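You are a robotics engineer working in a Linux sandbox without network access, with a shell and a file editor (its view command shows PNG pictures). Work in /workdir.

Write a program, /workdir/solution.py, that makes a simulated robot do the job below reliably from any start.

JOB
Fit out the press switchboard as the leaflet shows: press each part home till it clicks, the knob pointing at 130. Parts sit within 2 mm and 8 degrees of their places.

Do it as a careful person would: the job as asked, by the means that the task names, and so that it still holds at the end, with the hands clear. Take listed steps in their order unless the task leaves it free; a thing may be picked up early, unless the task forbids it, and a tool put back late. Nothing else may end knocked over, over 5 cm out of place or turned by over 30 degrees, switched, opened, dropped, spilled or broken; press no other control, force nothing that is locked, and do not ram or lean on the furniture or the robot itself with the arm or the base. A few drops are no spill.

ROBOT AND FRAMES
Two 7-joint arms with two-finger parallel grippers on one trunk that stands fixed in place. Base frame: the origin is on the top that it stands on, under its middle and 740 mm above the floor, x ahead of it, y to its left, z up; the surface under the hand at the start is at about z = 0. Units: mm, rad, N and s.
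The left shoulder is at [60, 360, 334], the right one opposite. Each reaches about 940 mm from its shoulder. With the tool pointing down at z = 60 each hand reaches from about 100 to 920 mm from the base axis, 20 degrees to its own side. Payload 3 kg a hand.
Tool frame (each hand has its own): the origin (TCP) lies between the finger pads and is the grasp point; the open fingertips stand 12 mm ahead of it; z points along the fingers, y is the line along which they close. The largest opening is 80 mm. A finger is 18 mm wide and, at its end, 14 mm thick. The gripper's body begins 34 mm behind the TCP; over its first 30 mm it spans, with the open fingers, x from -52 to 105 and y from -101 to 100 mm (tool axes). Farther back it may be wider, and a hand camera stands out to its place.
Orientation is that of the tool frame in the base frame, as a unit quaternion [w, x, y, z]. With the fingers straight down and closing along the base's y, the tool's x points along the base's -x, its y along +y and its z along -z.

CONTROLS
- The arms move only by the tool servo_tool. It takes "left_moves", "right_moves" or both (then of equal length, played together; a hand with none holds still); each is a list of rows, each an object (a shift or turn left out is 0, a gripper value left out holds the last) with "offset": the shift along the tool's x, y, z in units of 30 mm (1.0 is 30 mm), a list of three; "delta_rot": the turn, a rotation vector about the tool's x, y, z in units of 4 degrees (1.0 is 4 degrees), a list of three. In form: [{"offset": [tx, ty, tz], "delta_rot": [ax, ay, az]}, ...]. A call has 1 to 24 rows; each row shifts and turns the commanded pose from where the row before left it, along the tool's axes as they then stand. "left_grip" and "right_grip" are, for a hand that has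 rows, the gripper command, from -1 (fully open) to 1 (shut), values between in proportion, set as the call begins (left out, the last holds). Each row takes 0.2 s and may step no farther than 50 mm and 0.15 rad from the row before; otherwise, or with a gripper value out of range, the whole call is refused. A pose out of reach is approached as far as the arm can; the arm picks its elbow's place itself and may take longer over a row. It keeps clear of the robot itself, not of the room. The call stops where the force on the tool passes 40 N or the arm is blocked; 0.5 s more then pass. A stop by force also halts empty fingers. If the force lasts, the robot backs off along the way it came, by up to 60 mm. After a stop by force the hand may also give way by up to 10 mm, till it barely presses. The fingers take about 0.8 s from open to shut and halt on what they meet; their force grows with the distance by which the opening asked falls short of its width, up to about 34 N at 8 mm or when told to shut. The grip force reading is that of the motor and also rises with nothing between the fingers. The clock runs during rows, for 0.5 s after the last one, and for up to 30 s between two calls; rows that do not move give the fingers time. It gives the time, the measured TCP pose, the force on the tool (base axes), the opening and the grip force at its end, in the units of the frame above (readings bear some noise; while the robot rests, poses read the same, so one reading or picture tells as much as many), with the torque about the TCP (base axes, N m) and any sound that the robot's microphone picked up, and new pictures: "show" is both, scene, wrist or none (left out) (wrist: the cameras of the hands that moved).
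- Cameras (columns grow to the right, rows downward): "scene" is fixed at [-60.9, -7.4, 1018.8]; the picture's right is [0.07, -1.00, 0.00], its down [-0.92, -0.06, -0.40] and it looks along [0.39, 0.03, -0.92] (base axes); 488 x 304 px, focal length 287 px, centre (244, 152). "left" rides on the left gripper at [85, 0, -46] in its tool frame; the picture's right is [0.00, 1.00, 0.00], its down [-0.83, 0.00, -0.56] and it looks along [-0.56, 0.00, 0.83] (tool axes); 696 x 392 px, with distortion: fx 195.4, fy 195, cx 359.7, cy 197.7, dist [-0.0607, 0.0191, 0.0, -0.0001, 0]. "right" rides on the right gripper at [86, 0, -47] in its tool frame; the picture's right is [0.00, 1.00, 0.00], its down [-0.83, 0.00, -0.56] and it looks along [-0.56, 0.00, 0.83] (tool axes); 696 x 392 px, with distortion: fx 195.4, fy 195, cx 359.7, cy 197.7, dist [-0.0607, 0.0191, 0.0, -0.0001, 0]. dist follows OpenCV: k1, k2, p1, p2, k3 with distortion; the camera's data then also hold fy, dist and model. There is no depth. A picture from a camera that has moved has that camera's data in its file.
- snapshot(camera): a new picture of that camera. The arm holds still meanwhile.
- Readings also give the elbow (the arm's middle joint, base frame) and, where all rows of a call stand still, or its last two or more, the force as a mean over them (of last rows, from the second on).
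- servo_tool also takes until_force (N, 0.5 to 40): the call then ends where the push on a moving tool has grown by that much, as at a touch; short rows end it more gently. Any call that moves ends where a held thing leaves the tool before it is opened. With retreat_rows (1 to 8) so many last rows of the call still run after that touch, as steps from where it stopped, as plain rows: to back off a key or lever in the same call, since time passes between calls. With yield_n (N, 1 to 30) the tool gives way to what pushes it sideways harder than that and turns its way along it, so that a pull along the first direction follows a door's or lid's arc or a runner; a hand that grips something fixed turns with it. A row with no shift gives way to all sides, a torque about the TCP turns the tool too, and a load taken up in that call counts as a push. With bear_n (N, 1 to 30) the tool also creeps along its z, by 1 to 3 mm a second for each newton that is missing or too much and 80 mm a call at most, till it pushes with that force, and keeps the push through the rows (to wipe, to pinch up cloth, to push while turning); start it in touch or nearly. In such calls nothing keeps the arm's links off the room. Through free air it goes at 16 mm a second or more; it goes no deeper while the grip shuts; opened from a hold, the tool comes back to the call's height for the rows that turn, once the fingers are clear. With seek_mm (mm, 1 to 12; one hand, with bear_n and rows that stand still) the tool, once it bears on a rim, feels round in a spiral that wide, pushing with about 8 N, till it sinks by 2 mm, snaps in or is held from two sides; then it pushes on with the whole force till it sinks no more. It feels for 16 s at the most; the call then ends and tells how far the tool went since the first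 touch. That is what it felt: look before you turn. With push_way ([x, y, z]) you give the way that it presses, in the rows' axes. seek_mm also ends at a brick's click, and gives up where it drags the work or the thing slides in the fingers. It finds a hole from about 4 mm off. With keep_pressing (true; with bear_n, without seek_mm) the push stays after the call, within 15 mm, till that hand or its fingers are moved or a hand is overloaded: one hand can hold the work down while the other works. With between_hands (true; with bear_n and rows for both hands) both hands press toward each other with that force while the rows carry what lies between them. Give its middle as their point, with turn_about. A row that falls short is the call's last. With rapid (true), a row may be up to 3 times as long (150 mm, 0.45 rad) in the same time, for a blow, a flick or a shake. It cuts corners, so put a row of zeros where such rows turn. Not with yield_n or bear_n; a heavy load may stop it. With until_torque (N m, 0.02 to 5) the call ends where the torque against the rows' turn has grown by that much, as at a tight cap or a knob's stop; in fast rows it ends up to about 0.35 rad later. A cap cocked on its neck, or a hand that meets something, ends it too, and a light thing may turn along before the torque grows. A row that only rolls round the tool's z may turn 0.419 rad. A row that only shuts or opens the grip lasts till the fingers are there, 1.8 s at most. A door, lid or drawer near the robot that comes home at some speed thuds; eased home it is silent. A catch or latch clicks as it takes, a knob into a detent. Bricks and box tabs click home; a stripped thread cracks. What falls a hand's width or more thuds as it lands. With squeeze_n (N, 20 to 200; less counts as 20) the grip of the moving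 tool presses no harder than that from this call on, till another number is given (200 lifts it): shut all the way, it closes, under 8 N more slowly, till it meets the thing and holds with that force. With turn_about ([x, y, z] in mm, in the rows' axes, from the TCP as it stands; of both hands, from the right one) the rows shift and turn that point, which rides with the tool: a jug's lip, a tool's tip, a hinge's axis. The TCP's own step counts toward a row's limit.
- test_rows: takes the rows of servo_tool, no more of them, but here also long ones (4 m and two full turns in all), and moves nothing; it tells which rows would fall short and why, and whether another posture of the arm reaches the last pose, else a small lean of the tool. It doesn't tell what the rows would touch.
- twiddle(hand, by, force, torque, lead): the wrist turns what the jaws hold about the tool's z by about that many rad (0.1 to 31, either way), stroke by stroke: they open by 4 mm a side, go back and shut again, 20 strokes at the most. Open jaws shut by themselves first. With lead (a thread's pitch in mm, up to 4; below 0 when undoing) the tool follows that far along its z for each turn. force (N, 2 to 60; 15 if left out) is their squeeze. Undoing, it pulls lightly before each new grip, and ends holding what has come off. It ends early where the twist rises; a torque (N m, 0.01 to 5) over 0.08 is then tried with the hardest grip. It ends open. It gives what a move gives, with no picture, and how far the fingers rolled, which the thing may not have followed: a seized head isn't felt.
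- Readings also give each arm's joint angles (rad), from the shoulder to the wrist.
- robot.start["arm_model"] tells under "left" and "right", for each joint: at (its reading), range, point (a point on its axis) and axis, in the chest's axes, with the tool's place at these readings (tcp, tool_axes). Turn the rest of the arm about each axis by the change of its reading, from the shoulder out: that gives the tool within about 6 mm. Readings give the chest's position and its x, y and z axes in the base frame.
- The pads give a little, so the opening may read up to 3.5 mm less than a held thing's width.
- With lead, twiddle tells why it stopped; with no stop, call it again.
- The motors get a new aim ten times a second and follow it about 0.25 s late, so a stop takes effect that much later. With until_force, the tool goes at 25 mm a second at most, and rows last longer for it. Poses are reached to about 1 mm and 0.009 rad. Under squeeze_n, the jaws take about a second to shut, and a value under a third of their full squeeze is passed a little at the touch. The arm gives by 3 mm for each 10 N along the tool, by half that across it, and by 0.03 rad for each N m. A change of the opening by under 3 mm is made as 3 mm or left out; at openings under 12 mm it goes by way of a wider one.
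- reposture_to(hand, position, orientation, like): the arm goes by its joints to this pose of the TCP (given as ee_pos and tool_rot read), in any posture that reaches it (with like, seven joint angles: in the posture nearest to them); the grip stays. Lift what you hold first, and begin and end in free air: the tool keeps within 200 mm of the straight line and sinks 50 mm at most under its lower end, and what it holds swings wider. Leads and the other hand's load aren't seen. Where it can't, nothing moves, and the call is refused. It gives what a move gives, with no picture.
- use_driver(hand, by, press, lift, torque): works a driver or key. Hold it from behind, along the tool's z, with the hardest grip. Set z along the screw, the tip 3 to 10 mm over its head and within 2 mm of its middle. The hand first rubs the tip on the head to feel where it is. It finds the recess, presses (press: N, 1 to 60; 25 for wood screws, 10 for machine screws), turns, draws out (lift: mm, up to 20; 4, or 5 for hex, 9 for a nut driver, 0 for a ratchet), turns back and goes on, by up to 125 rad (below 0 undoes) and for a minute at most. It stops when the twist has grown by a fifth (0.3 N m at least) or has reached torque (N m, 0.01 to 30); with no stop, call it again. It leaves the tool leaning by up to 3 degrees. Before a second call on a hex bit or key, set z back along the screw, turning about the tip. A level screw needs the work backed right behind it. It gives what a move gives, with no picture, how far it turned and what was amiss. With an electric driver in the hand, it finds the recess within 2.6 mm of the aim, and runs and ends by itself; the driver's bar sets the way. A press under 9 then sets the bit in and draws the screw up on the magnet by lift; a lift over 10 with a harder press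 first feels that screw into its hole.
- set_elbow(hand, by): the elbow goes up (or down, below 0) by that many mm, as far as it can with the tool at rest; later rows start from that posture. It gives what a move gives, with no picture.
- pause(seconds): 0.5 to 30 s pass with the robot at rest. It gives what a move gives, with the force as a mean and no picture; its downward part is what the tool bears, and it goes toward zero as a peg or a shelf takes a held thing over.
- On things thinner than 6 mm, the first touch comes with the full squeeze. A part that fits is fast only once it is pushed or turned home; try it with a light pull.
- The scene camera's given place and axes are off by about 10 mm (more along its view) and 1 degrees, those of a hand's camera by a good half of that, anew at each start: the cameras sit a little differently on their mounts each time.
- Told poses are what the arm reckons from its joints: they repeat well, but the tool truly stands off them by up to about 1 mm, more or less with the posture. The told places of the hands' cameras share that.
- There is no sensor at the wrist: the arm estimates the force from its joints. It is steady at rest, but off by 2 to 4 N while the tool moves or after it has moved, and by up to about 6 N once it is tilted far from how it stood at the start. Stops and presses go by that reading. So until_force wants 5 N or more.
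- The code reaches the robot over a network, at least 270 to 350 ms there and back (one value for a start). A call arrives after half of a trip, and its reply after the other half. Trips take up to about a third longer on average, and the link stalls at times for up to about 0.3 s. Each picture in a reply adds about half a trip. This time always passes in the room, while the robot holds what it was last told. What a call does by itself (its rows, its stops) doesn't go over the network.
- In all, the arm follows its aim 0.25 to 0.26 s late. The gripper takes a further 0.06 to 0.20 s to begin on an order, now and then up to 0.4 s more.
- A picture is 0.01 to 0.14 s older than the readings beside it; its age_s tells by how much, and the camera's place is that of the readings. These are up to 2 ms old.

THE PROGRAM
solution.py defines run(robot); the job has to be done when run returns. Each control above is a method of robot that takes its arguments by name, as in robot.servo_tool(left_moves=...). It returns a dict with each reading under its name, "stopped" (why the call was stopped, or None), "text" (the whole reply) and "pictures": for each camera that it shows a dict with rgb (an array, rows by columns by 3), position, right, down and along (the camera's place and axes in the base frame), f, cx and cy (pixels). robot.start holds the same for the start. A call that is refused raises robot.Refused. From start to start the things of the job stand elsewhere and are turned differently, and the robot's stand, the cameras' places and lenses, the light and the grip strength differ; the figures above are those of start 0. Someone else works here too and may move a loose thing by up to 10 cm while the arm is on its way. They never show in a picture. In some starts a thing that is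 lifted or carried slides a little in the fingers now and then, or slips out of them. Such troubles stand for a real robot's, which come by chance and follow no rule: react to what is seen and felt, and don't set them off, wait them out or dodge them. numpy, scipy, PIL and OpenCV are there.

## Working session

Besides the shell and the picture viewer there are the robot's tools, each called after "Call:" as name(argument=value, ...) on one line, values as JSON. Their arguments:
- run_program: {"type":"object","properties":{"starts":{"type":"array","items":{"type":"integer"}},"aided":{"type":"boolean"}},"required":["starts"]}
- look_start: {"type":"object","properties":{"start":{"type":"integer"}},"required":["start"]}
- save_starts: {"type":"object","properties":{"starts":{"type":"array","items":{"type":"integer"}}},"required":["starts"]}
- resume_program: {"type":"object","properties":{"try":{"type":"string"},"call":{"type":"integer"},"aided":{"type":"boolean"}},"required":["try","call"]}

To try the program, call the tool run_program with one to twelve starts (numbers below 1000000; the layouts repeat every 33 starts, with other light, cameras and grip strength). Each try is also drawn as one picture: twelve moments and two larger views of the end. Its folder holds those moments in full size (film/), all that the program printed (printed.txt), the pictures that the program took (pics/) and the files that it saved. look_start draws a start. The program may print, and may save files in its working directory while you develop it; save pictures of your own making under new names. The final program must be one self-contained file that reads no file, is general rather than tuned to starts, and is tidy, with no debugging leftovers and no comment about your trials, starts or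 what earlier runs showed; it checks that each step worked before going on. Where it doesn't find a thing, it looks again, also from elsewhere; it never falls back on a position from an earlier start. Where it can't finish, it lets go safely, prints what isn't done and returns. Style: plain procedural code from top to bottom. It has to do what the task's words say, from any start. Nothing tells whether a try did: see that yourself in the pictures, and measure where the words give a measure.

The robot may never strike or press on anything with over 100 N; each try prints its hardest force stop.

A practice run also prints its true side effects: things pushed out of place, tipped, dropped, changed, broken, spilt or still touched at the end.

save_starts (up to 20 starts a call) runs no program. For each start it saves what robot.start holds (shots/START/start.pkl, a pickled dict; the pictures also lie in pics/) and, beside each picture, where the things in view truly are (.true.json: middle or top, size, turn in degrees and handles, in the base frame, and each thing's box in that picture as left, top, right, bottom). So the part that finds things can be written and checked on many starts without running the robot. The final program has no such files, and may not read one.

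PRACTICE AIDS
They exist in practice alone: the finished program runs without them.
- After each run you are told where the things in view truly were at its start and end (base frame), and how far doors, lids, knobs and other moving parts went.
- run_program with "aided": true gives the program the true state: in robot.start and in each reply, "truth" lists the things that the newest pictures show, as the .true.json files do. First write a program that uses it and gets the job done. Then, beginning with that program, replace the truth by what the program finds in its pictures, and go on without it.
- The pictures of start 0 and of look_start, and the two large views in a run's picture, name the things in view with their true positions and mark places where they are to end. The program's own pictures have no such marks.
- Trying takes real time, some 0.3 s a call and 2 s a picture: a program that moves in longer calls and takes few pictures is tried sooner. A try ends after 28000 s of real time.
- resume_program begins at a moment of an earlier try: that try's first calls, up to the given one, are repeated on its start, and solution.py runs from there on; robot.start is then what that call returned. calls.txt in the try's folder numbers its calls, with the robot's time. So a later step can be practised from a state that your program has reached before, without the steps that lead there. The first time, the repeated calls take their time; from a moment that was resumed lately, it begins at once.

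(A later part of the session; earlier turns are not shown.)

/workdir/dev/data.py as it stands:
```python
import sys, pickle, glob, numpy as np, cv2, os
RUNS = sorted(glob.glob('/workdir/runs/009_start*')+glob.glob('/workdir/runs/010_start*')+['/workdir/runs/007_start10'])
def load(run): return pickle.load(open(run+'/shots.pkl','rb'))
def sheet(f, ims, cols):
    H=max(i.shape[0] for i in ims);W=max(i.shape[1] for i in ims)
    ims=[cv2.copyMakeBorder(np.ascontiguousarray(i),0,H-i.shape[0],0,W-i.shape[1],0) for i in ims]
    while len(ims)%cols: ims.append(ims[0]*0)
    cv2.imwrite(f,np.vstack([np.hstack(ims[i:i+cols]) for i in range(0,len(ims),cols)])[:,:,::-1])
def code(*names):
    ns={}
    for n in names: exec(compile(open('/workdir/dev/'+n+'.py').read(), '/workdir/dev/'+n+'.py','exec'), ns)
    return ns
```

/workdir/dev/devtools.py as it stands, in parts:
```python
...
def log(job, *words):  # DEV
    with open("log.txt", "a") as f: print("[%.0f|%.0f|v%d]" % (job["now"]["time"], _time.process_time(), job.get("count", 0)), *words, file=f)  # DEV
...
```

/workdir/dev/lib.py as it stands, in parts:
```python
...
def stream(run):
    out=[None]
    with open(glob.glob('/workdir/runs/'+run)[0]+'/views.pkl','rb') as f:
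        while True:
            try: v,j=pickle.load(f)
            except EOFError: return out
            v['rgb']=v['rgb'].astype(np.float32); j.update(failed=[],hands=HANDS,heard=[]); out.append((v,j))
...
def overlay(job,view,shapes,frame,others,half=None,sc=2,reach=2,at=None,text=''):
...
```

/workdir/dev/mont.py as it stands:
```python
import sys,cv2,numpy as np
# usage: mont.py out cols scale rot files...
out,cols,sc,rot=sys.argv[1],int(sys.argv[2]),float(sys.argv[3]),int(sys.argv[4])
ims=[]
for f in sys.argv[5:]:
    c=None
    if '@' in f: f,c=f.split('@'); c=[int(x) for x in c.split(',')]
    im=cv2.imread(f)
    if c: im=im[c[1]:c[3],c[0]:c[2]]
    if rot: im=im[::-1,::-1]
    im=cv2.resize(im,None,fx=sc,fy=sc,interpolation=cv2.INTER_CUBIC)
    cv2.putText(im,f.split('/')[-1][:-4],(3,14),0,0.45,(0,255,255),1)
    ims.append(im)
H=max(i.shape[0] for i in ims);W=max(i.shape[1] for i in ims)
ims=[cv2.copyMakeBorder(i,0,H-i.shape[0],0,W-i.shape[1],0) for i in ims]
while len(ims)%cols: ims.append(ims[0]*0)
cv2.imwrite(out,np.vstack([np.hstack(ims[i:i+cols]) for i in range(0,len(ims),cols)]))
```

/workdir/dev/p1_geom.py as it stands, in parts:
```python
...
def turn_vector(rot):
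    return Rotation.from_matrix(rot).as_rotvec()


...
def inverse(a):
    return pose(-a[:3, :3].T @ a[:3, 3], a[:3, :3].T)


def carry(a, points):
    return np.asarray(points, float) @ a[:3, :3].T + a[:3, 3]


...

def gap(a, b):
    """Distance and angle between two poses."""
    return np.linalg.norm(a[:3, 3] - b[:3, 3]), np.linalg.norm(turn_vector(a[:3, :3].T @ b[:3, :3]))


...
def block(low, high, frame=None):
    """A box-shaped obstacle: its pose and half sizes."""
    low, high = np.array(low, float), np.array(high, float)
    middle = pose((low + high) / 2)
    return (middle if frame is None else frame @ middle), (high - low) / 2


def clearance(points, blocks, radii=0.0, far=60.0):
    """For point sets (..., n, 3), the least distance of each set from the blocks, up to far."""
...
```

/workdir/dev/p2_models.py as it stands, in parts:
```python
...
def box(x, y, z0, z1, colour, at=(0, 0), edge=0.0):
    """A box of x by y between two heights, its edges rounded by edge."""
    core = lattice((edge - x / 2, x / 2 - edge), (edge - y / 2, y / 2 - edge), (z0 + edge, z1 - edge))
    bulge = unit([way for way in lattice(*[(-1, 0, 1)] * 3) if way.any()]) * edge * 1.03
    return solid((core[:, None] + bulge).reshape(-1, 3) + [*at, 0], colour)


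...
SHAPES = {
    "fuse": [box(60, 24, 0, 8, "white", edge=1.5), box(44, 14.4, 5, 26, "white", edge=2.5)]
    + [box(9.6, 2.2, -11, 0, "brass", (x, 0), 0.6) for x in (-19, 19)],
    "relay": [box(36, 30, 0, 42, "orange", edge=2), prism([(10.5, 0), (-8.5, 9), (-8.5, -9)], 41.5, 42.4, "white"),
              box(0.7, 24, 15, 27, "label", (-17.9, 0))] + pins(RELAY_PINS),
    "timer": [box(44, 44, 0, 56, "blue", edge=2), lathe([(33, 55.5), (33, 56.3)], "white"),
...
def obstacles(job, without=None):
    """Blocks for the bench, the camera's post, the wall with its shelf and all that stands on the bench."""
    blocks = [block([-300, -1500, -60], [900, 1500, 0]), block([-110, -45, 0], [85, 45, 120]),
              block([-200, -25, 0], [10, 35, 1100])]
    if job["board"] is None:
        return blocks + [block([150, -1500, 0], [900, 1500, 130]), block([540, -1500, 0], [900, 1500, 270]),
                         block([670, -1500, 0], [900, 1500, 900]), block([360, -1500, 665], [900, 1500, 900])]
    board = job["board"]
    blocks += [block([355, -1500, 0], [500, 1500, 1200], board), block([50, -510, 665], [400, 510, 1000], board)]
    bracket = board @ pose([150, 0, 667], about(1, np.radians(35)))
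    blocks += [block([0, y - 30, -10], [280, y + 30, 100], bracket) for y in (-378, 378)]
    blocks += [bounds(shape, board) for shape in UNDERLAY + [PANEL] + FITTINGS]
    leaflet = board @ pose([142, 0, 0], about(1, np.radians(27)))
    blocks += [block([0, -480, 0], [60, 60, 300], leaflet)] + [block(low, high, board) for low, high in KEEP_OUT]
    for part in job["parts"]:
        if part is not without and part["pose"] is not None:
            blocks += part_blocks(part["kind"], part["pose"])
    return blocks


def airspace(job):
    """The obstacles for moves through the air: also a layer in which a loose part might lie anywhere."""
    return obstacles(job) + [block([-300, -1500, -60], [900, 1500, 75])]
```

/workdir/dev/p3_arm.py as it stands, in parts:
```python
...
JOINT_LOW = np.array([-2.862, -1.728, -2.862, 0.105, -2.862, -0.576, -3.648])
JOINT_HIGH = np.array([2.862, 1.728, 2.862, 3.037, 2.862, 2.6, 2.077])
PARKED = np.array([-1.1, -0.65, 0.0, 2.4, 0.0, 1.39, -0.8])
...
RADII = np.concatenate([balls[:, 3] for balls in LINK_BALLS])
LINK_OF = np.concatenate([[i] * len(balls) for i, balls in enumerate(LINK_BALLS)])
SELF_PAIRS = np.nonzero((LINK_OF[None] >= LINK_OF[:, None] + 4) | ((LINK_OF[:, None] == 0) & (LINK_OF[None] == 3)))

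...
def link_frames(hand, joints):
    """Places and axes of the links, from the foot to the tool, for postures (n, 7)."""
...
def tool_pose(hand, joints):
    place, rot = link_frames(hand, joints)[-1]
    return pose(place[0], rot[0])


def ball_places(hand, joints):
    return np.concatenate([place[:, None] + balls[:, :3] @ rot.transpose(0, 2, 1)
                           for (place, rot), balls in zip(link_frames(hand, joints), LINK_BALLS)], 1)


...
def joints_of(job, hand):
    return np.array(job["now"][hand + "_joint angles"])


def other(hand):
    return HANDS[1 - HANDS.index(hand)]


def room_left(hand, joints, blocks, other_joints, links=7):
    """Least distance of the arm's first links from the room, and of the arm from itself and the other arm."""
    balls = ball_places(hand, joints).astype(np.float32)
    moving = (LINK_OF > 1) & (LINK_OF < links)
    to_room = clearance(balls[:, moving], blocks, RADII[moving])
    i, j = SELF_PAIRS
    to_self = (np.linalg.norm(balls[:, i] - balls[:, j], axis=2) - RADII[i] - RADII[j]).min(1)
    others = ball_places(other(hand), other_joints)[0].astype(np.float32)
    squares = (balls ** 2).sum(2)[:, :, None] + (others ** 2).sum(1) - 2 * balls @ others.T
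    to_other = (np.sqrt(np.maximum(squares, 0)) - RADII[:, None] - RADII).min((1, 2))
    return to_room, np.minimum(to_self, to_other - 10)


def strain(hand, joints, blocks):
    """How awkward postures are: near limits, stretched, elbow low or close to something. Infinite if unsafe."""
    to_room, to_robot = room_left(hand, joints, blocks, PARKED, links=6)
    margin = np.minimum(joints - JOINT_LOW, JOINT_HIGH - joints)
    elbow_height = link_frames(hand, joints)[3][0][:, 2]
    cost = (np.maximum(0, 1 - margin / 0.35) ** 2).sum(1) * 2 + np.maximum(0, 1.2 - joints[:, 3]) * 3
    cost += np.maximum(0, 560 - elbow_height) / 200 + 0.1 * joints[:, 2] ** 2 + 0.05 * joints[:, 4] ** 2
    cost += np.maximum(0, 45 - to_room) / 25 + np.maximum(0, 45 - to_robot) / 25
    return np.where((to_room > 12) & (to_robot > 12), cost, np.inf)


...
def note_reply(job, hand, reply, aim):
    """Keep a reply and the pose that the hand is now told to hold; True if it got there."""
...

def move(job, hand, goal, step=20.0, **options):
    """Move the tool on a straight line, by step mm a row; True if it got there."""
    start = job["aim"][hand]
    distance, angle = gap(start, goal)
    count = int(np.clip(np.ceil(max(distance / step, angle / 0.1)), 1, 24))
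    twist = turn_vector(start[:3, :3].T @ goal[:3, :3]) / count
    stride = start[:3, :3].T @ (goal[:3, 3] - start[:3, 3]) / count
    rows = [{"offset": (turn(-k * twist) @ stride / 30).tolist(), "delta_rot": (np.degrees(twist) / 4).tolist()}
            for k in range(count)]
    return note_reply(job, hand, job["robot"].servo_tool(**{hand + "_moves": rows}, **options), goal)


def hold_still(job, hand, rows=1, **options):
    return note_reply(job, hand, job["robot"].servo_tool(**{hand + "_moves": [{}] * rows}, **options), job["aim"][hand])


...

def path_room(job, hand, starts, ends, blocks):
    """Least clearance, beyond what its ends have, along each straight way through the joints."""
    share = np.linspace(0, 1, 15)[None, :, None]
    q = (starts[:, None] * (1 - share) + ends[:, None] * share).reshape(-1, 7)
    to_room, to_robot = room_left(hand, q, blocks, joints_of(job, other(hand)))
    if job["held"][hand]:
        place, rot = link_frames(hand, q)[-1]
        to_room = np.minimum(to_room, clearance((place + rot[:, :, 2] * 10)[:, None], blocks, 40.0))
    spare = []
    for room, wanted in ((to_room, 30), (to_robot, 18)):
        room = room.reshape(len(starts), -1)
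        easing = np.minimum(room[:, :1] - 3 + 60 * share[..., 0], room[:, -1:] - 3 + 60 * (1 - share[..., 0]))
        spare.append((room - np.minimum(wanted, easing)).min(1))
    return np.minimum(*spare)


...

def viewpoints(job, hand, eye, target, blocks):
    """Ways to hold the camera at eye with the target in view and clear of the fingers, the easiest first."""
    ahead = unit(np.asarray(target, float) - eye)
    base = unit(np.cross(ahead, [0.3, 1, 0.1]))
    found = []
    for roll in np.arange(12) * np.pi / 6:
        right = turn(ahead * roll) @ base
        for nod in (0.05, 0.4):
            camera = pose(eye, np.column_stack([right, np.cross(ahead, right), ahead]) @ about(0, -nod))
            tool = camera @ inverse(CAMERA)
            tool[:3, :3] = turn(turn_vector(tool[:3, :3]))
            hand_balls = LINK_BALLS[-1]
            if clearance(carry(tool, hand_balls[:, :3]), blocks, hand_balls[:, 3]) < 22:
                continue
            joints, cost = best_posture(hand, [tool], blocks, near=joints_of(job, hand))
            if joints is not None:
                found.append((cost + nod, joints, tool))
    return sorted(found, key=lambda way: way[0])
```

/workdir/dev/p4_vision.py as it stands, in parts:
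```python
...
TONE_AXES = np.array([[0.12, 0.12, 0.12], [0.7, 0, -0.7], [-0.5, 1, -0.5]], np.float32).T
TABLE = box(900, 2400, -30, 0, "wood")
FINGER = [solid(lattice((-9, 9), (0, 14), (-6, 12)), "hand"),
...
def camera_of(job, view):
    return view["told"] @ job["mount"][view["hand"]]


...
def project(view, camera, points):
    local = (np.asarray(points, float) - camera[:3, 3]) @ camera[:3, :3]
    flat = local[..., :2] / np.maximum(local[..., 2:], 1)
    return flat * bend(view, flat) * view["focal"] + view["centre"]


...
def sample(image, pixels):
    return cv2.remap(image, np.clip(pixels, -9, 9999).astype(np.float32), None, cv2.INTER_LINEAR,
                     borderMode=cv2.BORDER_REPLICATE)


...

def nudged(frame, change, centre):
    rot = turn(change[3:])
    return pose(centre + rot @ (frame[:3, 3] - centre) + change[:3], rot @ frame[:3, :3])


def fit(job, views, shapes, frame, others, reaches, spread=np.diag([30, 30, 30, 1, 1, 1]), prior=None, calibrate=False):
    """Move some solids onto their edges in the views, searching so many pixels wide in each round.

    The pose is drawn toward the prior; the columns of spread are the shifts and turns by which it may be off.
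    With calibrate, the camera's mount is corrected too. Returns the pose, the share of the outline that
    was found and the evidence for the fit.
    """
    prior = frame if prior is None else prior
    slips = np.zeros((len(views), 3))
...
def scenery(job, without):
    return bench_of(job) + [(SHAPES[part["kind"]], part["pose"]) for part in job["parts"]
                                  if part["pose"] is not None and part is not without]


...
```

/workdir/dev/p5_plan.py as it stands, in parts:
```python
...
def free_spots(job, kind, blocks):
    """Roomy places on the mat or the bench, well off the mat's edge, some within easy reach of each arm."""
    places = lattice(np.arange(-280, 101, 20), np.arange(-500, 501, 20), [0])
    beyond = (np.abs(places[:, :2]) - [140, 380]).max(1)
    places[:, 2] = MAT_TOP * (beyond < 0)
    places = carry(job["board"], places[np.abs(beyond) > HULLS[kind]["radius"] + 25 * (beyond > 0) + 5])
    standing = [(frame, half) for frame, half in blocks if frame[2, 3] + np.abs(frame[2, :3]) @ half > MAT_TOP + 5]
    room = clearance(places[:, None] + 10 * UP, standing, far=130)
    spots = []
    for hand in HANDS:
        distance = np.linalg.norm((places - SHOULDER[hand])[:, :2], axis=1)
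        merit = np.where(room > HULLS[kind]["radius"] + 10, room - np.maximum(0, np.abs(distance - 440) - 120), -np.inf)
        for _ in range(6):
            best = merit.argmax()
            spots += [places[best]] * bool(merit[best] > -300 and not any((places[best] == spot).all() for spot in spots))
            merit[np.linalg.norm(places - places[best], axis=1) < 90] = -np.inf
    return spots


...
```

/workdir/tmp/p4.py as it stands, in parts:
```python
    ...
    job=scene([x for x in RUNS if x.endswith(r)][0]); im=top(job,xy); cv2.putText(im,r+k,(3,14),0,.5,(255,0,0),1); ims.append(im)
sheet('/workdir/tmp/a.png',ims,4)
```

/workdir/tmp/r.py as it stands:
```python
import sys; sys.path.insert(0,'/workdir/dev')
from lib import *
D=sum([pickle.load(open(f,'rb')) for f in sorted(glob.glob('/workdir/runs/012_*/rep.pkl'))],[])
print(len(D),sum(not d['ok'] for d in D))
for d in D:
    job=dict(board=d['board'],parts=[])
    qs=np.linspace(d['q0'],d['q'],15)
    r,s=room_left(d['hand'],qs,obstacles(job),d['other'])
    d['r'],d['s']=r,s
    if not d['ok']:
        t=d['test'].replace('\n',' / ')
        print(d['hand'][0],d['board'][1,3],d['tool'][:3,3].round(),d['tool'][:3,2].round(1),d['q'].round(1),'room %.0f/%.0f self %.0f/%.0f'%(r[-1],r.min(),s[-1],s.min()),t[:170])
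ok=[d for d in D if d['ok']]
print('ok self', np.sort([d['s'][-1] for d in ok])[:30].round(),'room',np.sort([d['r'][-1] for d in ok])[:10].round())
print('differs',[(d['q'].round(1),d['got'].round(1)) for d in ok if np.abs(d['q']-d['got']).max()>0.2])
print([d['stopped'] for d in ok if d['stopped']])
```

```bash
cd /workdir && export OMP_NUM_THREADS=1 OPENBLAS_NUM_THREADS=1 && cat >> tmp/r.py <<'EOF'
print('J4 ok',np.sort([d['q'][3] for d in ok])[-12:], 'bad',np.sort([d['q'][3] for d in D if not d['ok']]))
print('ranges ok',np.min([d['q'] for d in ok],0),np.max([d['q'] for d in ok],0))
rows=[]
for d in D:
    a=ball_places(d['hand'],d['q'])[0]; b=ball_places(other(d['hand']),d['other'])[0]
    dist=np.linalg.norm(a[:,None]-b[None],axis=2)-RADII[:,None]-RADII[None]
    i,j=np.unravel_index(dist.argmin(),dist.shape)
    if dist.min()<110: rows.append((dist.min(),d['ok'],d['hand'],LINK_OF[i],LINK_OF[j],j,d['tool'][:3,3].round(),d['q'].round(1)))
for r in sorted(rows,key=lambda r:r[0]): print('%.0f'%r[0],*r[1:])
print(tool_pose('right',PARKED)[:3,3], ball_places('right',PARKED)[0][:20].round())
EOF
python tmp/r.py | tail -n +25 | cut -c1-200
```

```text
J4 ok [2.94 2.94 2.94 2.95 2.95 2.95 2.96 2.98 2.98 2.98 2.98 2.98] bad [0.52 0.79 1.16 1.19 1.24 1.45 1.49 1.62 1.69 1.8  2.1  2.89 2.9  2.9  2.94 2.96 2.97 2.98 2.98 2.99]
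ranges ok [-2.1  -1.29 -1.62  0.54 -2.75 -0.52 -3.49] [2.56 1.35 2.26 2.98 2.81 2.17 1.84]
26 False left 5 1 5 [ 162. -151.  176.] [ 1.1  0.3  0.3  2.1 -0.1  1.   1.6]
29 True left 6 0 3 [ 187. -199.  126.] [ 1.2  0.4  0.2  2.2 -0.9  0.5  1.7]
32 True left 5 1 5 [ 391. -278.  172.] [ 1.4  0.6 -0.2  1.8 -1.3  0.6 -1.1]
32 False left 6 1 5 [ 254. -375.  192.] [ 1.1  0.7  0.2  1.4  0.3  0.8 -1.3]
34 True left 6 1 5 [ 178. -174.  199.] [ 1.   0.1  0.4  2.5  0.1  0.2 -2. ]
35 True right 6 1 4 [237. 382. 219.] [ 0.8  0.7  0.5  1.6  1.   0.7 -1.9]
36 True left 5 1 5 [ 233. -230.  178.] [ 1.4  0.4 -0.1  2.  -0.   0.8 -0.7]
38 False left 6 1 5 [ 264. -278.  124.] [ 1.2  0.6  0.1  1.7 -0.1  0.9 -2.5]
40 False left 5 1 5 [ 322. -443.  185.] [ 1.2  0.9  0.2  1.2 -0.5  0.6  0.6]
41 True right 4 1 4 [279. 461. 210.] [1.  0.9 0.4 1.3 1.1 0.4 1.4]
42 False left 6 0 2 [ 242. -389.  136.] [ 0.9  0.8  0.5  1.6  0.8  0.3 -1.6]
46 False left 4 1 5 [ 274. -366.  165.] [ 0.9  0.9  0.6  1.2 -0.5  1.1 -2.2]
48 True left 5 1 5 [ 400. -301.  221.] [ 1.1  0.6  0.   1.7 -1.1  0.7 -1.5]
49 False left 5 1 5 [ 241. -264.  127.] [ 1.1  0.6  0.2  1.8 -0.   0.8 -1.5]
50 True left 4 1 5 [ 415. -423.  154.] [ 1.3  1.3 -0.1  0.6 -0.7  1.1  1.4]
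50 True left 5 1 5 [ 415. -284.  184.] [ 1.2  0.7 -0.1  1.6 -0.8  0.8 -1.4]
52 False left 6 1 5 [ 263. -326.  132.] [ 1.1  0.8  0.2  1.5  0.2  0.9 -2.9]
52 True left 5 1 5 [ 303. -152.  193.] [ 1.1  0.5  0.2  1.7 -0.4  1.5 -0.4]
52 True left 6 1 5 [ 256. -228.  174.] [ 1.   0.4  0.2  2.   0.1  0.7 -2.3]
52 False left 6 1 5 [ 315. -418.  198.] [ 0.9  1.1  0.7  0.8 -0.6  1.2 -3.4]
54 True left 6 1 5 [ 178. -114.  194.] [ 1.4  0.1 -0.1  2.3  0.   1.  -1.8]
54 True left 6 1 5 [ 250. -201.  182.] [ 0.8  0.3  0.4  2.2  0.3  0.5 -3.1]
54 False left 4 1 5 [ 337. -385.  118.] [ 1.2  1.   0.   1.2 -0.3  0.9 -1.4]
54 True left 6 1 5 [ 207. -192.  133.] [ 0.9  0.4  0.4  2.2 -0.4  0.4 -2.7]
55 True right 5 1 4 [187. 234. 127.] [ 0.9  0.5  0.4  2.2 -0.2  0.3 -1.1]
55 True left 6 1 5 [ 290. -212.  196.] [ 1.4  0.4 -0.2  2.   0.1  0.8  1.7]
57 True left 5 1 5 [ 321. -214.  208.] [ 0.6  0.6  0.7  1.8 -0.8  1.2 -3.4]
59 True left 5 1 5 [ 378. -255.  165.] [ 1.   0.5  0.2  1.9 -1.8  0.8 -0.8]
61 True left 5 1 5 [ 285. -206.  199.] [ 0.9  0.3  0.3  2.  -0.6  0.8 -0.4]
65 True right 5 1 4 [246. 221. 135.] [ 0.4  0.7  0.9  2.  -0.8  0.7 -3.3]
69 True right 6 1 4 [162. 192. 171.] [0.7 0.3 0.4 2.2 1.3 0.9 0.7]
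70 True left 6 1 5 [ 206. -171.  129.] [ 1.4  0.3 -0.1  2.3  0.1  0.5 -1.7]
74 True right 4 1 4 [310.  64. 208.] [ 1.3  0.6 -0.2  1.7 -0.1  1.8 -0.3]
74 True left 6 1 5 [ 209. -136.  212.] [ 1.6  0.2 -0.3  2.2 -0.1  1.  -0. ]
75 True left 5 1 5 [ 397. -301.  174.] [ 1.3  0.6 -0.2  1.7 -0.7  0.4  1.3]
77 True left 6 1 5 [202. -83. 204.] [ 1.5  0.3 -0.3  2.   0.3  1.5 -2.9]
77 True left 6 1 5 [ 335. -263.  206.] [ 1.1  0.4  0.   2.   0.3  0.3 -0.5]
84 False left 4 1 5 [ 328. -401.  159.] [ 1.1  1.3  0.2  0.5 -0.2  1.4  0.6]
85 True left 6 1 5 [ 147. -152.  184.] [ 2.   0.1 -0.6  2.5  1.8  0.5  0.8]
87 True left 5 1 5 [ 438. -251.  118.] [ 1.2  0.7 -0.1  1.7 -0.9  0.7  1.8]
88 True right 4 1 4 [348.  95. 206.] [ 1.1  0.4  0.1  1.8 -0.4  1.5 -0.5]
90 True left 6 1 5 [ 183. -153.  180.] [1.1 0.2 0.1 2.2 0.6 1.  0.9]
91 True left 6 1 5 [ 286. -131.  197.] [ 1.5  0.1 -0.4  2.4 -0.6  0.3  1.2]
92 True left 6 1 5 [ 304. -297.  164.] [0.9 1.  0.3 1.  0.3 1.6 0.9]
95 True left 6 1 5 [234. -94. 229.] [ 0.6 -0.1  0.7  2.6 -1.1  0.5 -1.3]
98 True right 5 1 4 [263. -13. 183.] [ 1.1  0.3  0.1  2.2 -0.4  1.5 -0.3]
100 True right 5 1 4 [411. 311. 158.] [ 1.3  0.7 -0.4  1.7 -1.3  0.1 -1.5]
101 True left 6 1 5 [ 313. -157.  178.] [ 1.4  0.3 -0.2  2.1  0.   0.8 -0. ]
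104 True left 4 1 5 [ 347. -440.  129.] [ 1.   1.1  0.2  1.   0.2  0.7 -0.9]
106 True left 6 1 5 [ 374. -306.  226.] [ 1.1  1.   0.1  0.8 -0.1  1.6 -0.7]
107 True right 6 1 4 [229. 105. 205.] [ 0.6  0.   0.6  2.4 -0.1  0.7 -1.6]
108 True left 6 1 5 [ 353. -226.  190.] [ 1.   0.7  0.2  1.4  0.   1.3 -0.4]
110 True left 6 1 5 [ 312. -332.  224.] [ 0.8  0.6  0.3  1.6  1.   0.8 -1.9]
[ 221.17 -676.67  441.36] [[ -25. -360.   44.]
 [  50. -360.   54.]
 [  60. -360.  144.]
 [  60. -360.  224.]
 [   7. -387.  324.]
 [ 113. -333.  334.]
 [  60. -360.  334.]
 [  50. -307.  402.]
 [  15. -271.  465.]
 [  15. -238.  537.]
 [  49. -224.  635.]
 [ -43. -271.  635.]
 [  28. -331.  686.]
 [  81. -401.  688.]
 [ 150. -437.  677.]
 [ 214. -487.  663.]
 [ 243. -566.  648.]
 [ 181. -598.  648.]
 [ 221. -676.  668.]
 [ 221. -676.  623.]]
```

```bash
cd /workdir && export OMP_NUM_THREADS=1 OPENBLAS_NUM_THREADS=1 && cat > tmp/r2.py <<'EOF'
import sys; sys.path.insert(0,'/workdir/dev')
from lib import *
D=sum([pickle.load(open(f,'rb')) for f in sorted(glob.glob('/workdir/runs/012_*/rep.pkl'))],[])
for d in sorted([d for d in D if d['q'][3]>2.84],key=lambda d:d['ok']):
    a=ball_places(d['hand'],d['q'])[0]
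    dist=np.linalg.norm(a[:,None]-a[None],axis=2)-RADII[:,None]-RADII[None]
    f=lambda i,j: dist[LINK_OF==i][:,LINK_OF==j].min()
    fr=link_frames(d['hand'],d['q'])
    print(d['ok'],d['hand'][0],d['q'].round(2),'q0',d['q0'].round(1),' '.join('%d%d:%.0f'%(i,j,f(i,j)) for i,j in ((1,4),(0,4),(0,5),(1,5),(0,6))),'elb',fr[3][0][0].round())
EOF
python tmp/r2.py | cut -c1-190 | head -34
```

```text
False r [ 0.37 -0.8  -1.35  2.9  -1.18  0.95 -2.94] q0 [ 0.2 -0.2 -0.8  2.7  1.6 -0.2 -1.6] 14:15 04:116 05:206 15:147 06:179 elb [-110. -512.  568.]
False r [ 0.29 -0.58 -0.88  2.94 -2.51 -0.11  1.68] q0 [ 0.4 -0.4  0.3  2.8 -0.7  0.5  1.8] 14:33 04:121 05:120 15:38 06:112 elb [ -47. -458.  627.]
False r [ 0.22 -0.8  -1.45  2.9  -1.36  0.87 -1.14] q0 [-0.4  0.3 -0.3  2.3  0.3  0.3  1. ] 14:1 04:99 05:200 15:133 06:149 elb [-136. -489.  561.]
False l [ 2.08 -0.83 -1.26  2.96 -1.39  1.79 -3.41] q0 [ 0.5  0.1  0.3  2.5 -0.1  0.1 -3. ] 14:61 04:151 05:151 15:109 06:83 elb [234. 510. 566.]
False r [ 1.13 -1.16 -1.09  2.98 -1.26  1.31 -3.1 ] q0 [ 2.3 -0.7 -1.3  2.8 -1.   0.8 -1.1] 14:2 04:115 05:192 15:122 06:142 elb [  10. -640.  494.]
False r [ 1.93 -1.61 -1.15  2.98 -1.41  2.41 -0.35] q0 [ 2.3 -0.7 -1.3  2.8 -1.   0.8 -1.1] 14:-10 04:107 05:153 15:74 06:73 elb [ 242. -630.  354.]
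False r [ 2.07 -1.47 -1.33  2.99 -1.14  1.42  1.68] q0 [ 1.4 -0.  -0.7  2.6  0.2  0.6  0.3] 14:-5 04:113 05:176 15:108 06:110 elb [ 280. -596.  386.]
False r [ 0.79 -1.08 -1.38  2.97 -1.29  1.12 -2.86] q0 [-0.9 -0.6  0.9  2.9  1.1  0.6 -2. ] 14:-13 04:94 05:179 15:120 06:158 elb [ -72. -610.  498.]
False r [ 1.49 -0.7  -1.62  2.89 -1.14  0.46  1.06] q0 [ 1.8 -0.8 -1.   2.9 -1.   0.8 -0.1] 14:10 04:100 05:213 15:138 06:165 elb [ 125. -573.  573.]
True r [ 2.04 -0.84 -0.92  2.91 -0.99  1.03  1.29] q0 [ 0.4 -0.3 -0.9  2.8  1.7  0.7 -2.5] 14:47 04:146 05:224 15:158 06:158 elb [ 211. -509.  582.]
True r [-0.25 -0.27 -0.42  2.95  1.11  1.09  0.51] q0 [ 2.  -0.8 -0.9  2.9 -0.9  1.   1.3] 14:102 04:149 05:171 15:153 06:107 elb [  42. -390.  659.]
True r [ 0.21 -0.22 -0.02  2.91 -2.56  0.08 -0.51] q0 [-0.2 -0.3 -0.4  3.   1.1  1.1  0.5] 14:87 04:132 05:99 15:65 06:127 elb [  72. -359.  660.]
True r [-1.14 -0.46  0.94  2.95  1.27  0.92 -2.47] q0 [0.  0.2 0.2 2.1 0.4 1.6 0.4] 14:75 04:154 05:185 15:143 06:122 elb [  80. -244.  639.]
True r [-1.91 -0.86  1.37  2.86  1.12  1.04 -0.9 ] q0 [-1.1 -0.4  0.9  3.   1.2  0.9 -2.5] 14:89 04:179 05:214 15:156 06:136 elb [ 213. -172.  553.]
True r [ 0.21 -0.48  0.36  2.98 -0.08  1.45 -0.28] q0 [-1.   0.3 -0.1  2.1  0.5  1.7 -2.8] 14:81 04:156 05:133 15:122 06:44 elb [ -21. -348.  650.]
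True r [-1.09 -0.38  0.03  2.87  0.32  1.16  0.35] q0 [ 0.2 -0.5  0.4  3.  -0.1  1.4 -0.3] 14:150 04:195 05:205 15:197 06:134 elb [  43. -324.  658.]
True r [-0.61 -0.66  1.53  2.88  0.81  0.57  0.98] q0 [-0.8  0.1 -0.5  2.5  0.3  1.7 -3. ] 14:82 04:157 05:222 15:159 06:157 elb [ -50. -182.  585.]
True r [ 1.95 -0.74 -1.32  2.89 -1.04  0.85 -1.45] q0 [-0.4 -0.1 -0.3  2.7  0.4  0.3 -0.4] 14:26 04:124 05:213 15:154 06:159 elb [ 208. -515.  580.]
True r [-0.06 -0.79 -0.97  2.88 -0.95  0.99  1.21] q0 [-0.7  0.2 -0.1  2.3 -0.1  0.8  1.4] 14:53 04:153 05:231 15:165 06:162 elb [-134. -417.  591.]
True r [ 0.52 -0.88 -0.85  2.98 -1.09  1.61 -0.43] q0 [ 0.3  0.1 -0.1  2.6  0.4  1.4  0.2] 14:27 04:121 05:164 15:103 06:77 elb [ -90. -517.  578.]
True r [ 0.77 -0.12  0.18  2.85  2.55 -0.33 -3.33] q0 [-0.1 -0.3 -0.1  2.8  0.   0.8 -0.7] 14:147 04:176 05:111 15:87 06:68 elb [  79. -320.  658.]
True r [ 0.92 -0.44 -0.73  2.9   2.67 -0.48 -0.51] q0 [ 0.9 -0.1  0.1  2.9  2.5 -0.3 -3.3] 14:104 04:179 05:94 15:27 06:38 elb [  56. -455.  646.]
True r [-0.08 -0.8  -1.33  2.94 -0.85  1.17 -2.16] q0 [ 0.5 -0.3 -0.5  2.8  0.4  1.2  0.7] 14:27 04:122 05:171 15:126 06:124 elb [-159. -422.  568.]
True r [-0.74 -0.43  0.23  2.94  0.41  1.43  0.19] q0 [-0.4  0.3 -0.3  2.3  0.3  0.3  1. ] 14:115 04:169 05:150 15:137 06:62 elb [  30. -307.  655.]
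True r [-1.53 -0.88  1.19  2.86  0.98  1.74 -3.18] q0 [-0.1  0.2  0.9  2.2 -0.3  1.3 -2.8] 14:93 04:191 05:171 15:115 06:86 elb [ 128. -133.  559.]
True l [ 1.62 -0.45 -0.71  2.91 -0.97  1.26 -0.43] q0 [ 1.3  0.3 -0.5  2.3  0.2  0.5 -0.2] 14:99 04:176 05:186 15:149 06:105 elb [118. 439. 646.]
True l [ 1.64 -0.81 -0.89  2.98 -1.3   0.9  -1.45] q0 [ 0.8  0.4  0.3  2.1  0.6  1.1 -2.4] 14:66 04:162 05:201 15:134 06:169 elb [137. 549. 589.]
True l [-0.34 -0.82  1.4   2.9   0.97  0.92  0.66] q0 [ 0.2 -0.3  0.6  2.8  1.1  0.6  1.5] 14:26 04:125 05:204 15:149 06:132 elb [-122.  209.  560.]
True l [-0.43 -0.85  0.91  2.89  0.93  1.3  -3.33] q0 [-0.3 -0.8  1.4  2.9  0.9  0.9  0.7] 14:56 04:156 05:211 15:144 06:159 elb [-98. 216. 581.]
True l [-0.74 -0.72  0.78  2.9   0.77  0.99 -1.45] q0 [-1.9 -0.3  1.6  2.6  1.3  1.1  0.5] 14:73 04:160 05:227 15:167 06:168 elb [-23. 206. 610.]
True l [-0.3  -0.3   0.3   2.89  1.4   1.2   0.59] q0 [ 1.7 -0.4 -0.7  2.8 -0.6  0.9 -3.3] 14:59 04:110 05:203 15:185 06:150 elb [ 51. 331. 659.]
True r [-0.86 -0.45  1.03  2.94  1.21  1.6   0.27] q0 [-1.  -0.7 -0.   2.4 -0.   1.4 -0.8] 14:73 04:152 05:150 15:115 06:80 elb [  49. -239.  637.]
True r [ 1.34 -0.81 -1.46  2.87  1.61  0.19  0.27] q0 [ 1.   0.2 -0.4  2.3 -0.5  1.1 -0.7] 14:86 04:168 05:158 15:99 06:158 elb [  89. -596.  558.]
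True r [ 0.22 -0.75  0.77  2.96  1.19  0.86 -1.69] q0 [ 0.6  0.  -0.1  2.7  0.4  0.3 -3.1] 14:81 04:175 05:215 15:153 06:177 elb [-120. -342.  606.]
```

```bash
cd /workdir && export OMP_NUM_THREADS=1 OPENBLAS_NUM_THREADS=1
cat > tmp/o.py <<'EOF'
import sys; sys.path.insert(0,'/workdir/dev')
from lib import *
S=stream('011_start2')
ims=[]
for k in (1,2,7):
    v,j=S[k]; j=S[12][1]
    xs=np.arange(450,-550,-2.);ys=np.arange(900,-700,-2.)
    g=np.stack([*np.meshgrid(xs,ys,indexing='ij'),np.zeros((len(xs),len(ys)))],-1)
    im=sample(v['rgb'],project(v,camera_of(j,v),carry(j['board'],g))); im=(255*(im/255)**.7).astype(np.uint8).copy()
    for y in range(-600,901,100): cv2.line(im,((900-y)//2,0),((900-y)//2,10),(255,255,0)); cv2.putText(im,str(y),((900-y)//2-10,22),0,.35,(255,255,0))
    for x in range(-500,401,100): cv2.line(im,(0,(450-x)//2),(10,(450-x)//2),(255,255,0)); cv2.putText(im,str(x),(12,(450-x)//2+4),0,.35,(255,255,0))
    ims.append(im)
sheet('tmp/a.png',ims[:2],2)
EOF
python tmp/o.py
```

```text
(no output)
```

View /workdir/tmp/a.png

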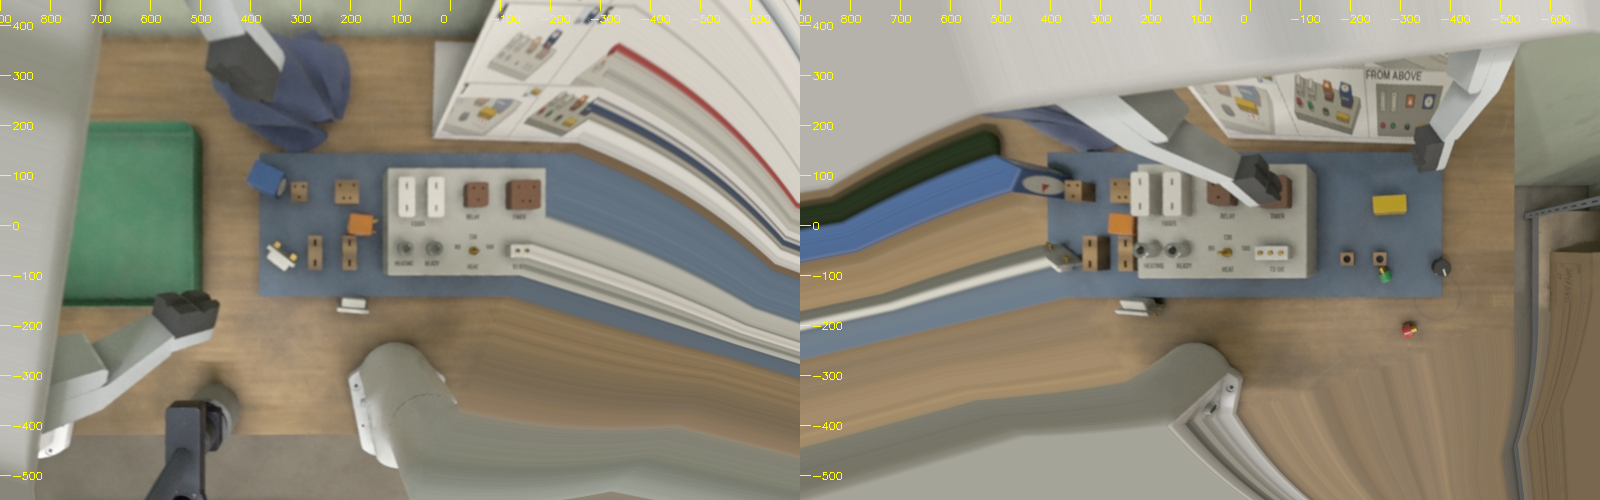

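```bash
cd /workdir && ls runs/012_start3/film | head -20; python dev/mont.py tmp/a.png 2 1 0 runs/012_start3/film/$(ls runs/012_start3/film | sed -n 3p) runs/012_start3/film/$(ls runs/012_start3/film | tail -1) shots/3/pics/000_scene.png shots/3/pics/000_right.png
```

```text
00_0s.png
01_25s.png
02_55s.png
03_82s.png
04_117s.png
05_148s.png
06_179s.png
07_224s.png
08_281s.png
09_354s.png
10_441s.png
11_537s.png
```

View /workdir/tmp/a.png

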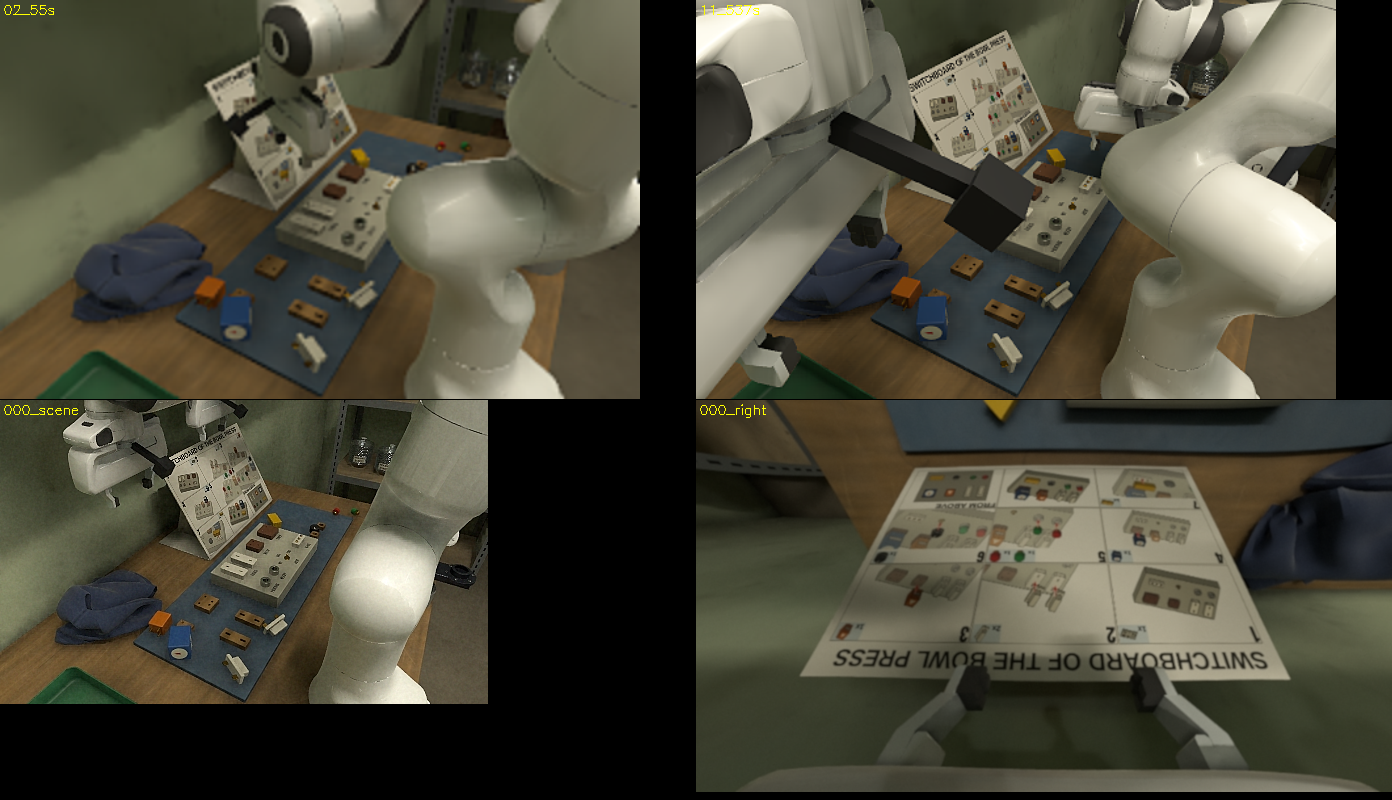

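```bash
cd /workdir && python - <<'EOF'
import re
def sub(f,a,b,cnt=1):
    s=open(f).read(); assert a in s,(f,a); open(f,'w').write(s.replace(a,b,cnt))
def between(f,a,b,new):
    s=open(f).read(); i=s.index(a); j=s.index(b,i) if b else len(s); open(f,'w').write(s[:i]+new+s[j:])
f='dev/p3_arm.py'
sub(f,'SELF_PAIRS = np.nonzero((LINK_OF[None] >= LINK_OF[:, None] + 4) | ((LINK_OF[:, None] == 0) & (LINK_OF[None] == 3)))',
 'SELF_PAIRS = np.nonzero(LINK_OF[None] >= LINK_OF[:, None] + np.where(LINK_OF[:, None] < 2, 3, 4))')
sub(f,'return to_room, np.minimum(to_self, to_other - 10)','return to_room, np.minimum(to_self - 10, to_other - 40)')
sub(f,'''    cost += np.maximum(0, 560 - elbow_height) / 200 + 0.1 * joints[:, 2] ** 2 + 0.05 * joints[:, 4] ** 2''',
'''    cost += np.maximum(0, 560 - elbow_height) / 200 + joints ** 2 @ [0.1, 0, 0.1, 0, 0.05, 0, 0]''')
between(f,'def move(job','def hold_still','''def follow(job, hand, tools, **options):
    """Take the tool through some poses, one a row; True if it got to the last."""
    steps = [inverse(a) @ b for a, b in zip([job["aim"][hand], *tools], tools)]
    rows = [{"offset": (step[:3, 3] / 30).tolist(), "delta_rot": (np.degrees(turn_vector(step[:3, :3])) / 4).tolist()}
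            for step in steps]
    return note_reply(job, hand, job["robot"].servo_tool(**{hand + "_moves": rows}, **options), tools[-1])


def move(job, hand, goal, step=20.0, **options):
    """Move the tool on a straight line, by step mm a row; True if it got there."""
    start = job["aim"][hand]
    distance, angle = gap(start, goal)
    count = int(np.clip(np.ceil(max(distance / step, angle / 0.1)), 1, 24))
    change = np.append(goal[:3, 3] - start[:3, 3], turn_vector(goal[:3, :3] @ start[:3, :3].T))
    return follow(job, hand, [nudged(start, change * (k + 1) / count, start[:3, 3]) for k in range(count)], **options)


''')
between(f,'def path_room','def viewpoints','''def ways_free(job, hand, starts, ends, blocks):
    """Which straight ways through the joints keep clear, or as clear as their ends let them.

    A held part also stays low and over the bench.
    """
    share = np.linspace(0, 1, int(np.abs(ends - starts).max() / 0.09) + 3)
    q = (starts[:, None] * (1 - share[:, None]) + ends[:, None] * share[:, None]).reshape(-1, 7)
    rooms = list(room_left(hand, q, blocks, joints_of(job, other(hand))))
    if job["held"][hand]:
        place, rot = link_frames(hand, q)[-1]
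        on_board = carry(inverse(job["board"]), place)
        rooms += [clearance((place + rot[:, :, 2] * 10)[:, None], blocks, 40.0),
                  np.minimum(on_board - [-330, -480, 0], [300, 700, 450] - on_board).min(1)]
    free = np.ones(len(starts), bool)
    for room, wanted in zip(rooms, (30, 18, 30, 0)):
        room = room.reshape(len(starts), -1)
        easing = np.minimum(room[:, :1] + 60 * share, room[:, -1:] + 60 * (1 - share)) - 3
        free &= np.all(room >= np.minimum(wanted, easing), axis=1)
    return free


def shortened(job, hand, path, blocks):
    """A row of postures without those that can be left out; the first is dropped too."""
    if len(path) < 2:
        return []
    free = ways_free(job, hand, np.tile(path[0], (len(path) - 1, 1)), np.array(path[1:]), blocks)
    farthest = np.nonzero(free)[0].max(initial=0) + 1
    return [path[farthest]] + shortened(job, hand, path[farthest:], blocks)


def find_path(job, hand, start, goal, blocks):
    """Postures to go through, the goal last, found by growing trees from both ends; None if there is no way."""
    random, trees = np.random.default_rng(0), ([[start]], [[goal]])
    easy, tried = np.array([0, -0.1, 0, 2.0, 0, 1.1, 0]), set()
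    for spread in np.linspace(0.1, 0.7, 10):
        pairs = sorted(set(itertools.product(*(range(len(tree)) for tree in trees))) - tried,
                       key=lambda pair: np.linalg.norm(trees[0][pair[0]][-1] - trees[1][pair[1]][-1]))[:40]
        tried.update(pairs)
        joined = [trees[0][i] + trees[1][j][::-1] for i, j in pairs]
        ends = np.array([(trees[0][i][-1], trees[1][j][-1]) for i, j in pairs]).reshape(-1, 2, 7)
        free = ways_free(job, hand, ends[:, 0], ends[:, 1], blocks) if pairs else []
        if np.any(free):
            path = min(itertools.compress(joined, free), key=lambda p: np.linalg.norm(np.diff(p, axis=0), axis=1).sum())
            return shortened(job, hand, path, blocks)
        for tree in trees:
            share, lift = random.uniform(0, 1, (2, 50, 1))
            via = start * (1 - share) + goal * share
            via += (easy - via) * lift * [0.3, 1, 0.6, 1, 0.6, 1, 0] + random.normal(0, spread, via.shape)
            tips = np.array([branch[-1] for branch in tree])
            distances, nearest = cKDTree(tips).query(via)
            via = tips[nearest] + (via - tips[nearest]) * np.minimum(1, 1.2 / distances)[:, None]
            via = np.clip(via, JOINT_LOW + 0.15, JOINT_HIGH - 0.15)
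            to_room, to_robot = room_left(hand, via, blocks, joints_of(job, other(hand)))
            good = (to_room > 35) & (to_robot > 20) & ways_free(job, hand, tips[nearest], via, blocks)
            tree += [tree[k] + [q] for k, q in zip(nearest[good], via[good])]
    return None


def glide(job, hand, joints, tool):
    """The tool's way of a move by the joints, gone in rows; given up if the arm takes another posture."""
    start = joints_of(job, hand)
    postures_on_way = np.linspace(start, joints, int(np.abs(joints - start).sum() / 0.09) + 2)[1:]
    tools = [tool_pose(hand, q) for q in postures_on_way[:-1]] + [tool]
    for first in range(0, len(tools), 12):
        arrived = follow(job, hand, tools[first:first + 12], yield_n=None) if False else follow(job, hand, tools[first:first + 12])
        if not arrived or room_left(hand, joints_of(job, hand), obstacles(job), PARKED, links=5)[0] < 20:
            log(job, "glide failed", hand, job["now"]["stopped"], job["now"]["text"][:200])  # DEV
            return False
    return True


def swing(job, hand, joints, tool):
    """One move by the joints, halved while the tool would stray far from a straight line."""
    start = joints_of(job, hand)
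    places = link_frames(hand, np.linspace(start, joints, 9))[-1][0]
    stray = np.linalg.norm(places - np.linspace(places[0], places[-1], 9), axis=1).max()
    if stray > 150 or places[:, 2].min() < min(places[0, 2], places[-1, 2]) - 35:
        middle = (start + joints) / 2
        if not swing(job, hand, middle, tool_pose(hand, middle)):
            return False
    x, y, z, w = Rotation.from_matrix(tool[:3, :3]).as_quat().tolist()
    try:
        reply = job["robot"].reposture_to(hand=hand, position=(tool[:3, 3] - job["shift"][hand]).tolist(),
                                          orientation=[w, x, y, z], like=joints.tolist())
    except job["robot"].Refused:
        log(job, "refused", hand, np.round(start, 2).tolist(), np.round(joints, 2).tolist())  # DEV
        return glide(job, hand, joints, tool)
    if reply["stopped"]:  # DEV
        log(job, "swing stopped", hand, np.round(joints, 2), reply[hand + "_joint angles"], reply["stopped"])  # DEV
    return note_reply(job, hand, reply, tool)


def travel(job, hand, joints, tool=None):
    """Bring the arm to a posture through free air, the other arm parked first; True if it got there."""
    if joints is not PARKED and np.abs(joints_of(job, other(hand)) - PARKED).max() > 0.4:
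        travel(job, other(hand), PARKED)
    path = find_path(job, hand, joints_of(job, hand), joints, airspace(job))
    if path is None:
        log(job, "no path", hand, np.round(joints_of(job, hand), 2).tolist(), np.round(joints, 2).tolist())  # DEV
        return False
    tools = [tool_pose(hand, q) for q in path[:-1]] + [tool_pose(hand, joints) if tool is None else tool]
    for q, at in zip(path, tools):
        before = joints_of(job, hand)
        if not swing(job, hand, q, at):
            if job["now"]["stopped"]:
                swing(job, hand, before, tool_pose(hand, before))
            return False
    return True


''')
sub(f,'''follow(job, hand, tools[first:first + 12], yield_n=None) if False else ''','')
sub(f,'''    """The tool's way of a move by the joints, gone in rows; given up if the arm takes another posture."""''',
'''    """The tool's way of a move by the joints, gone in rows; given up where the elbow comes near something."""''')
# nudged moves to p1
s=open('dev/p4_vision.py').read(); i=s.index('def nudged'); j=s.index('def fit(')
nud=s[i:j]; open('dev/p4_vision.py','w').write(s[:i]+s[j:])
sub('dev/p1_geom.py','def gap(',nud.replace('centre):\n','centre):\n    """A pose after a shift and a turn about a centre, both given in the base axes."""\n')+'def gap(')
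sub('dev/p4_vision.py','TABLE = box(900, 2400, -30, 0, "wood")','TABLE = box(780, 1600, -30, 0, "wood", (-25, 270))')
sub('dev/p2_models.py','''    blocks += [block([355, -1500, 0], [500, 1500, 1200], board), block([50, -510, 665], [400, 510, 1000], board)]''',
'''    blocks += [block([355, -1500, 0], [500, 1500, 1200], board), block([50, -510, 665], [400, 510, 1000], board),
               block([-900, -1500, 0], [500, -1150, 1200], board)]''')
f='dev/p5_plan.py'
sub(f,'np.arange(-500, 501, 20)','np.arange(-440, 461, 20)')
EOF
grep -n "def ways_free" -A3 dev/p3_arm.py | head
```

```text
192:def ways_free(job, hand, starts, ends, blocks):
193-    """Which straight ways through the joints keep clear, or as clear as their ends let them.
194-
195-    A held part also stays low and over the bench.
```

```bash
cd /workdir && export OMP_NUM_THREADS=1 OPENBLAS_NUM_THREADS=1 && cat > tmp/o.py <<'EOF'
import sys; sys.path.insert(0,'/workdir/dev')
from lib import *
S=stream('011_start2')
ims=[]
for k in (35,58):
    v,j=S[k]; part=j['parts'][2]
    ims.append(overlay(j,v,SHAPES['relay'],part['pose'],scenery(j,part),sc=1))
sheet('tmp/a.png',ims,2)
EOF
python tmp/o.py
```

```text
(no output)
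```

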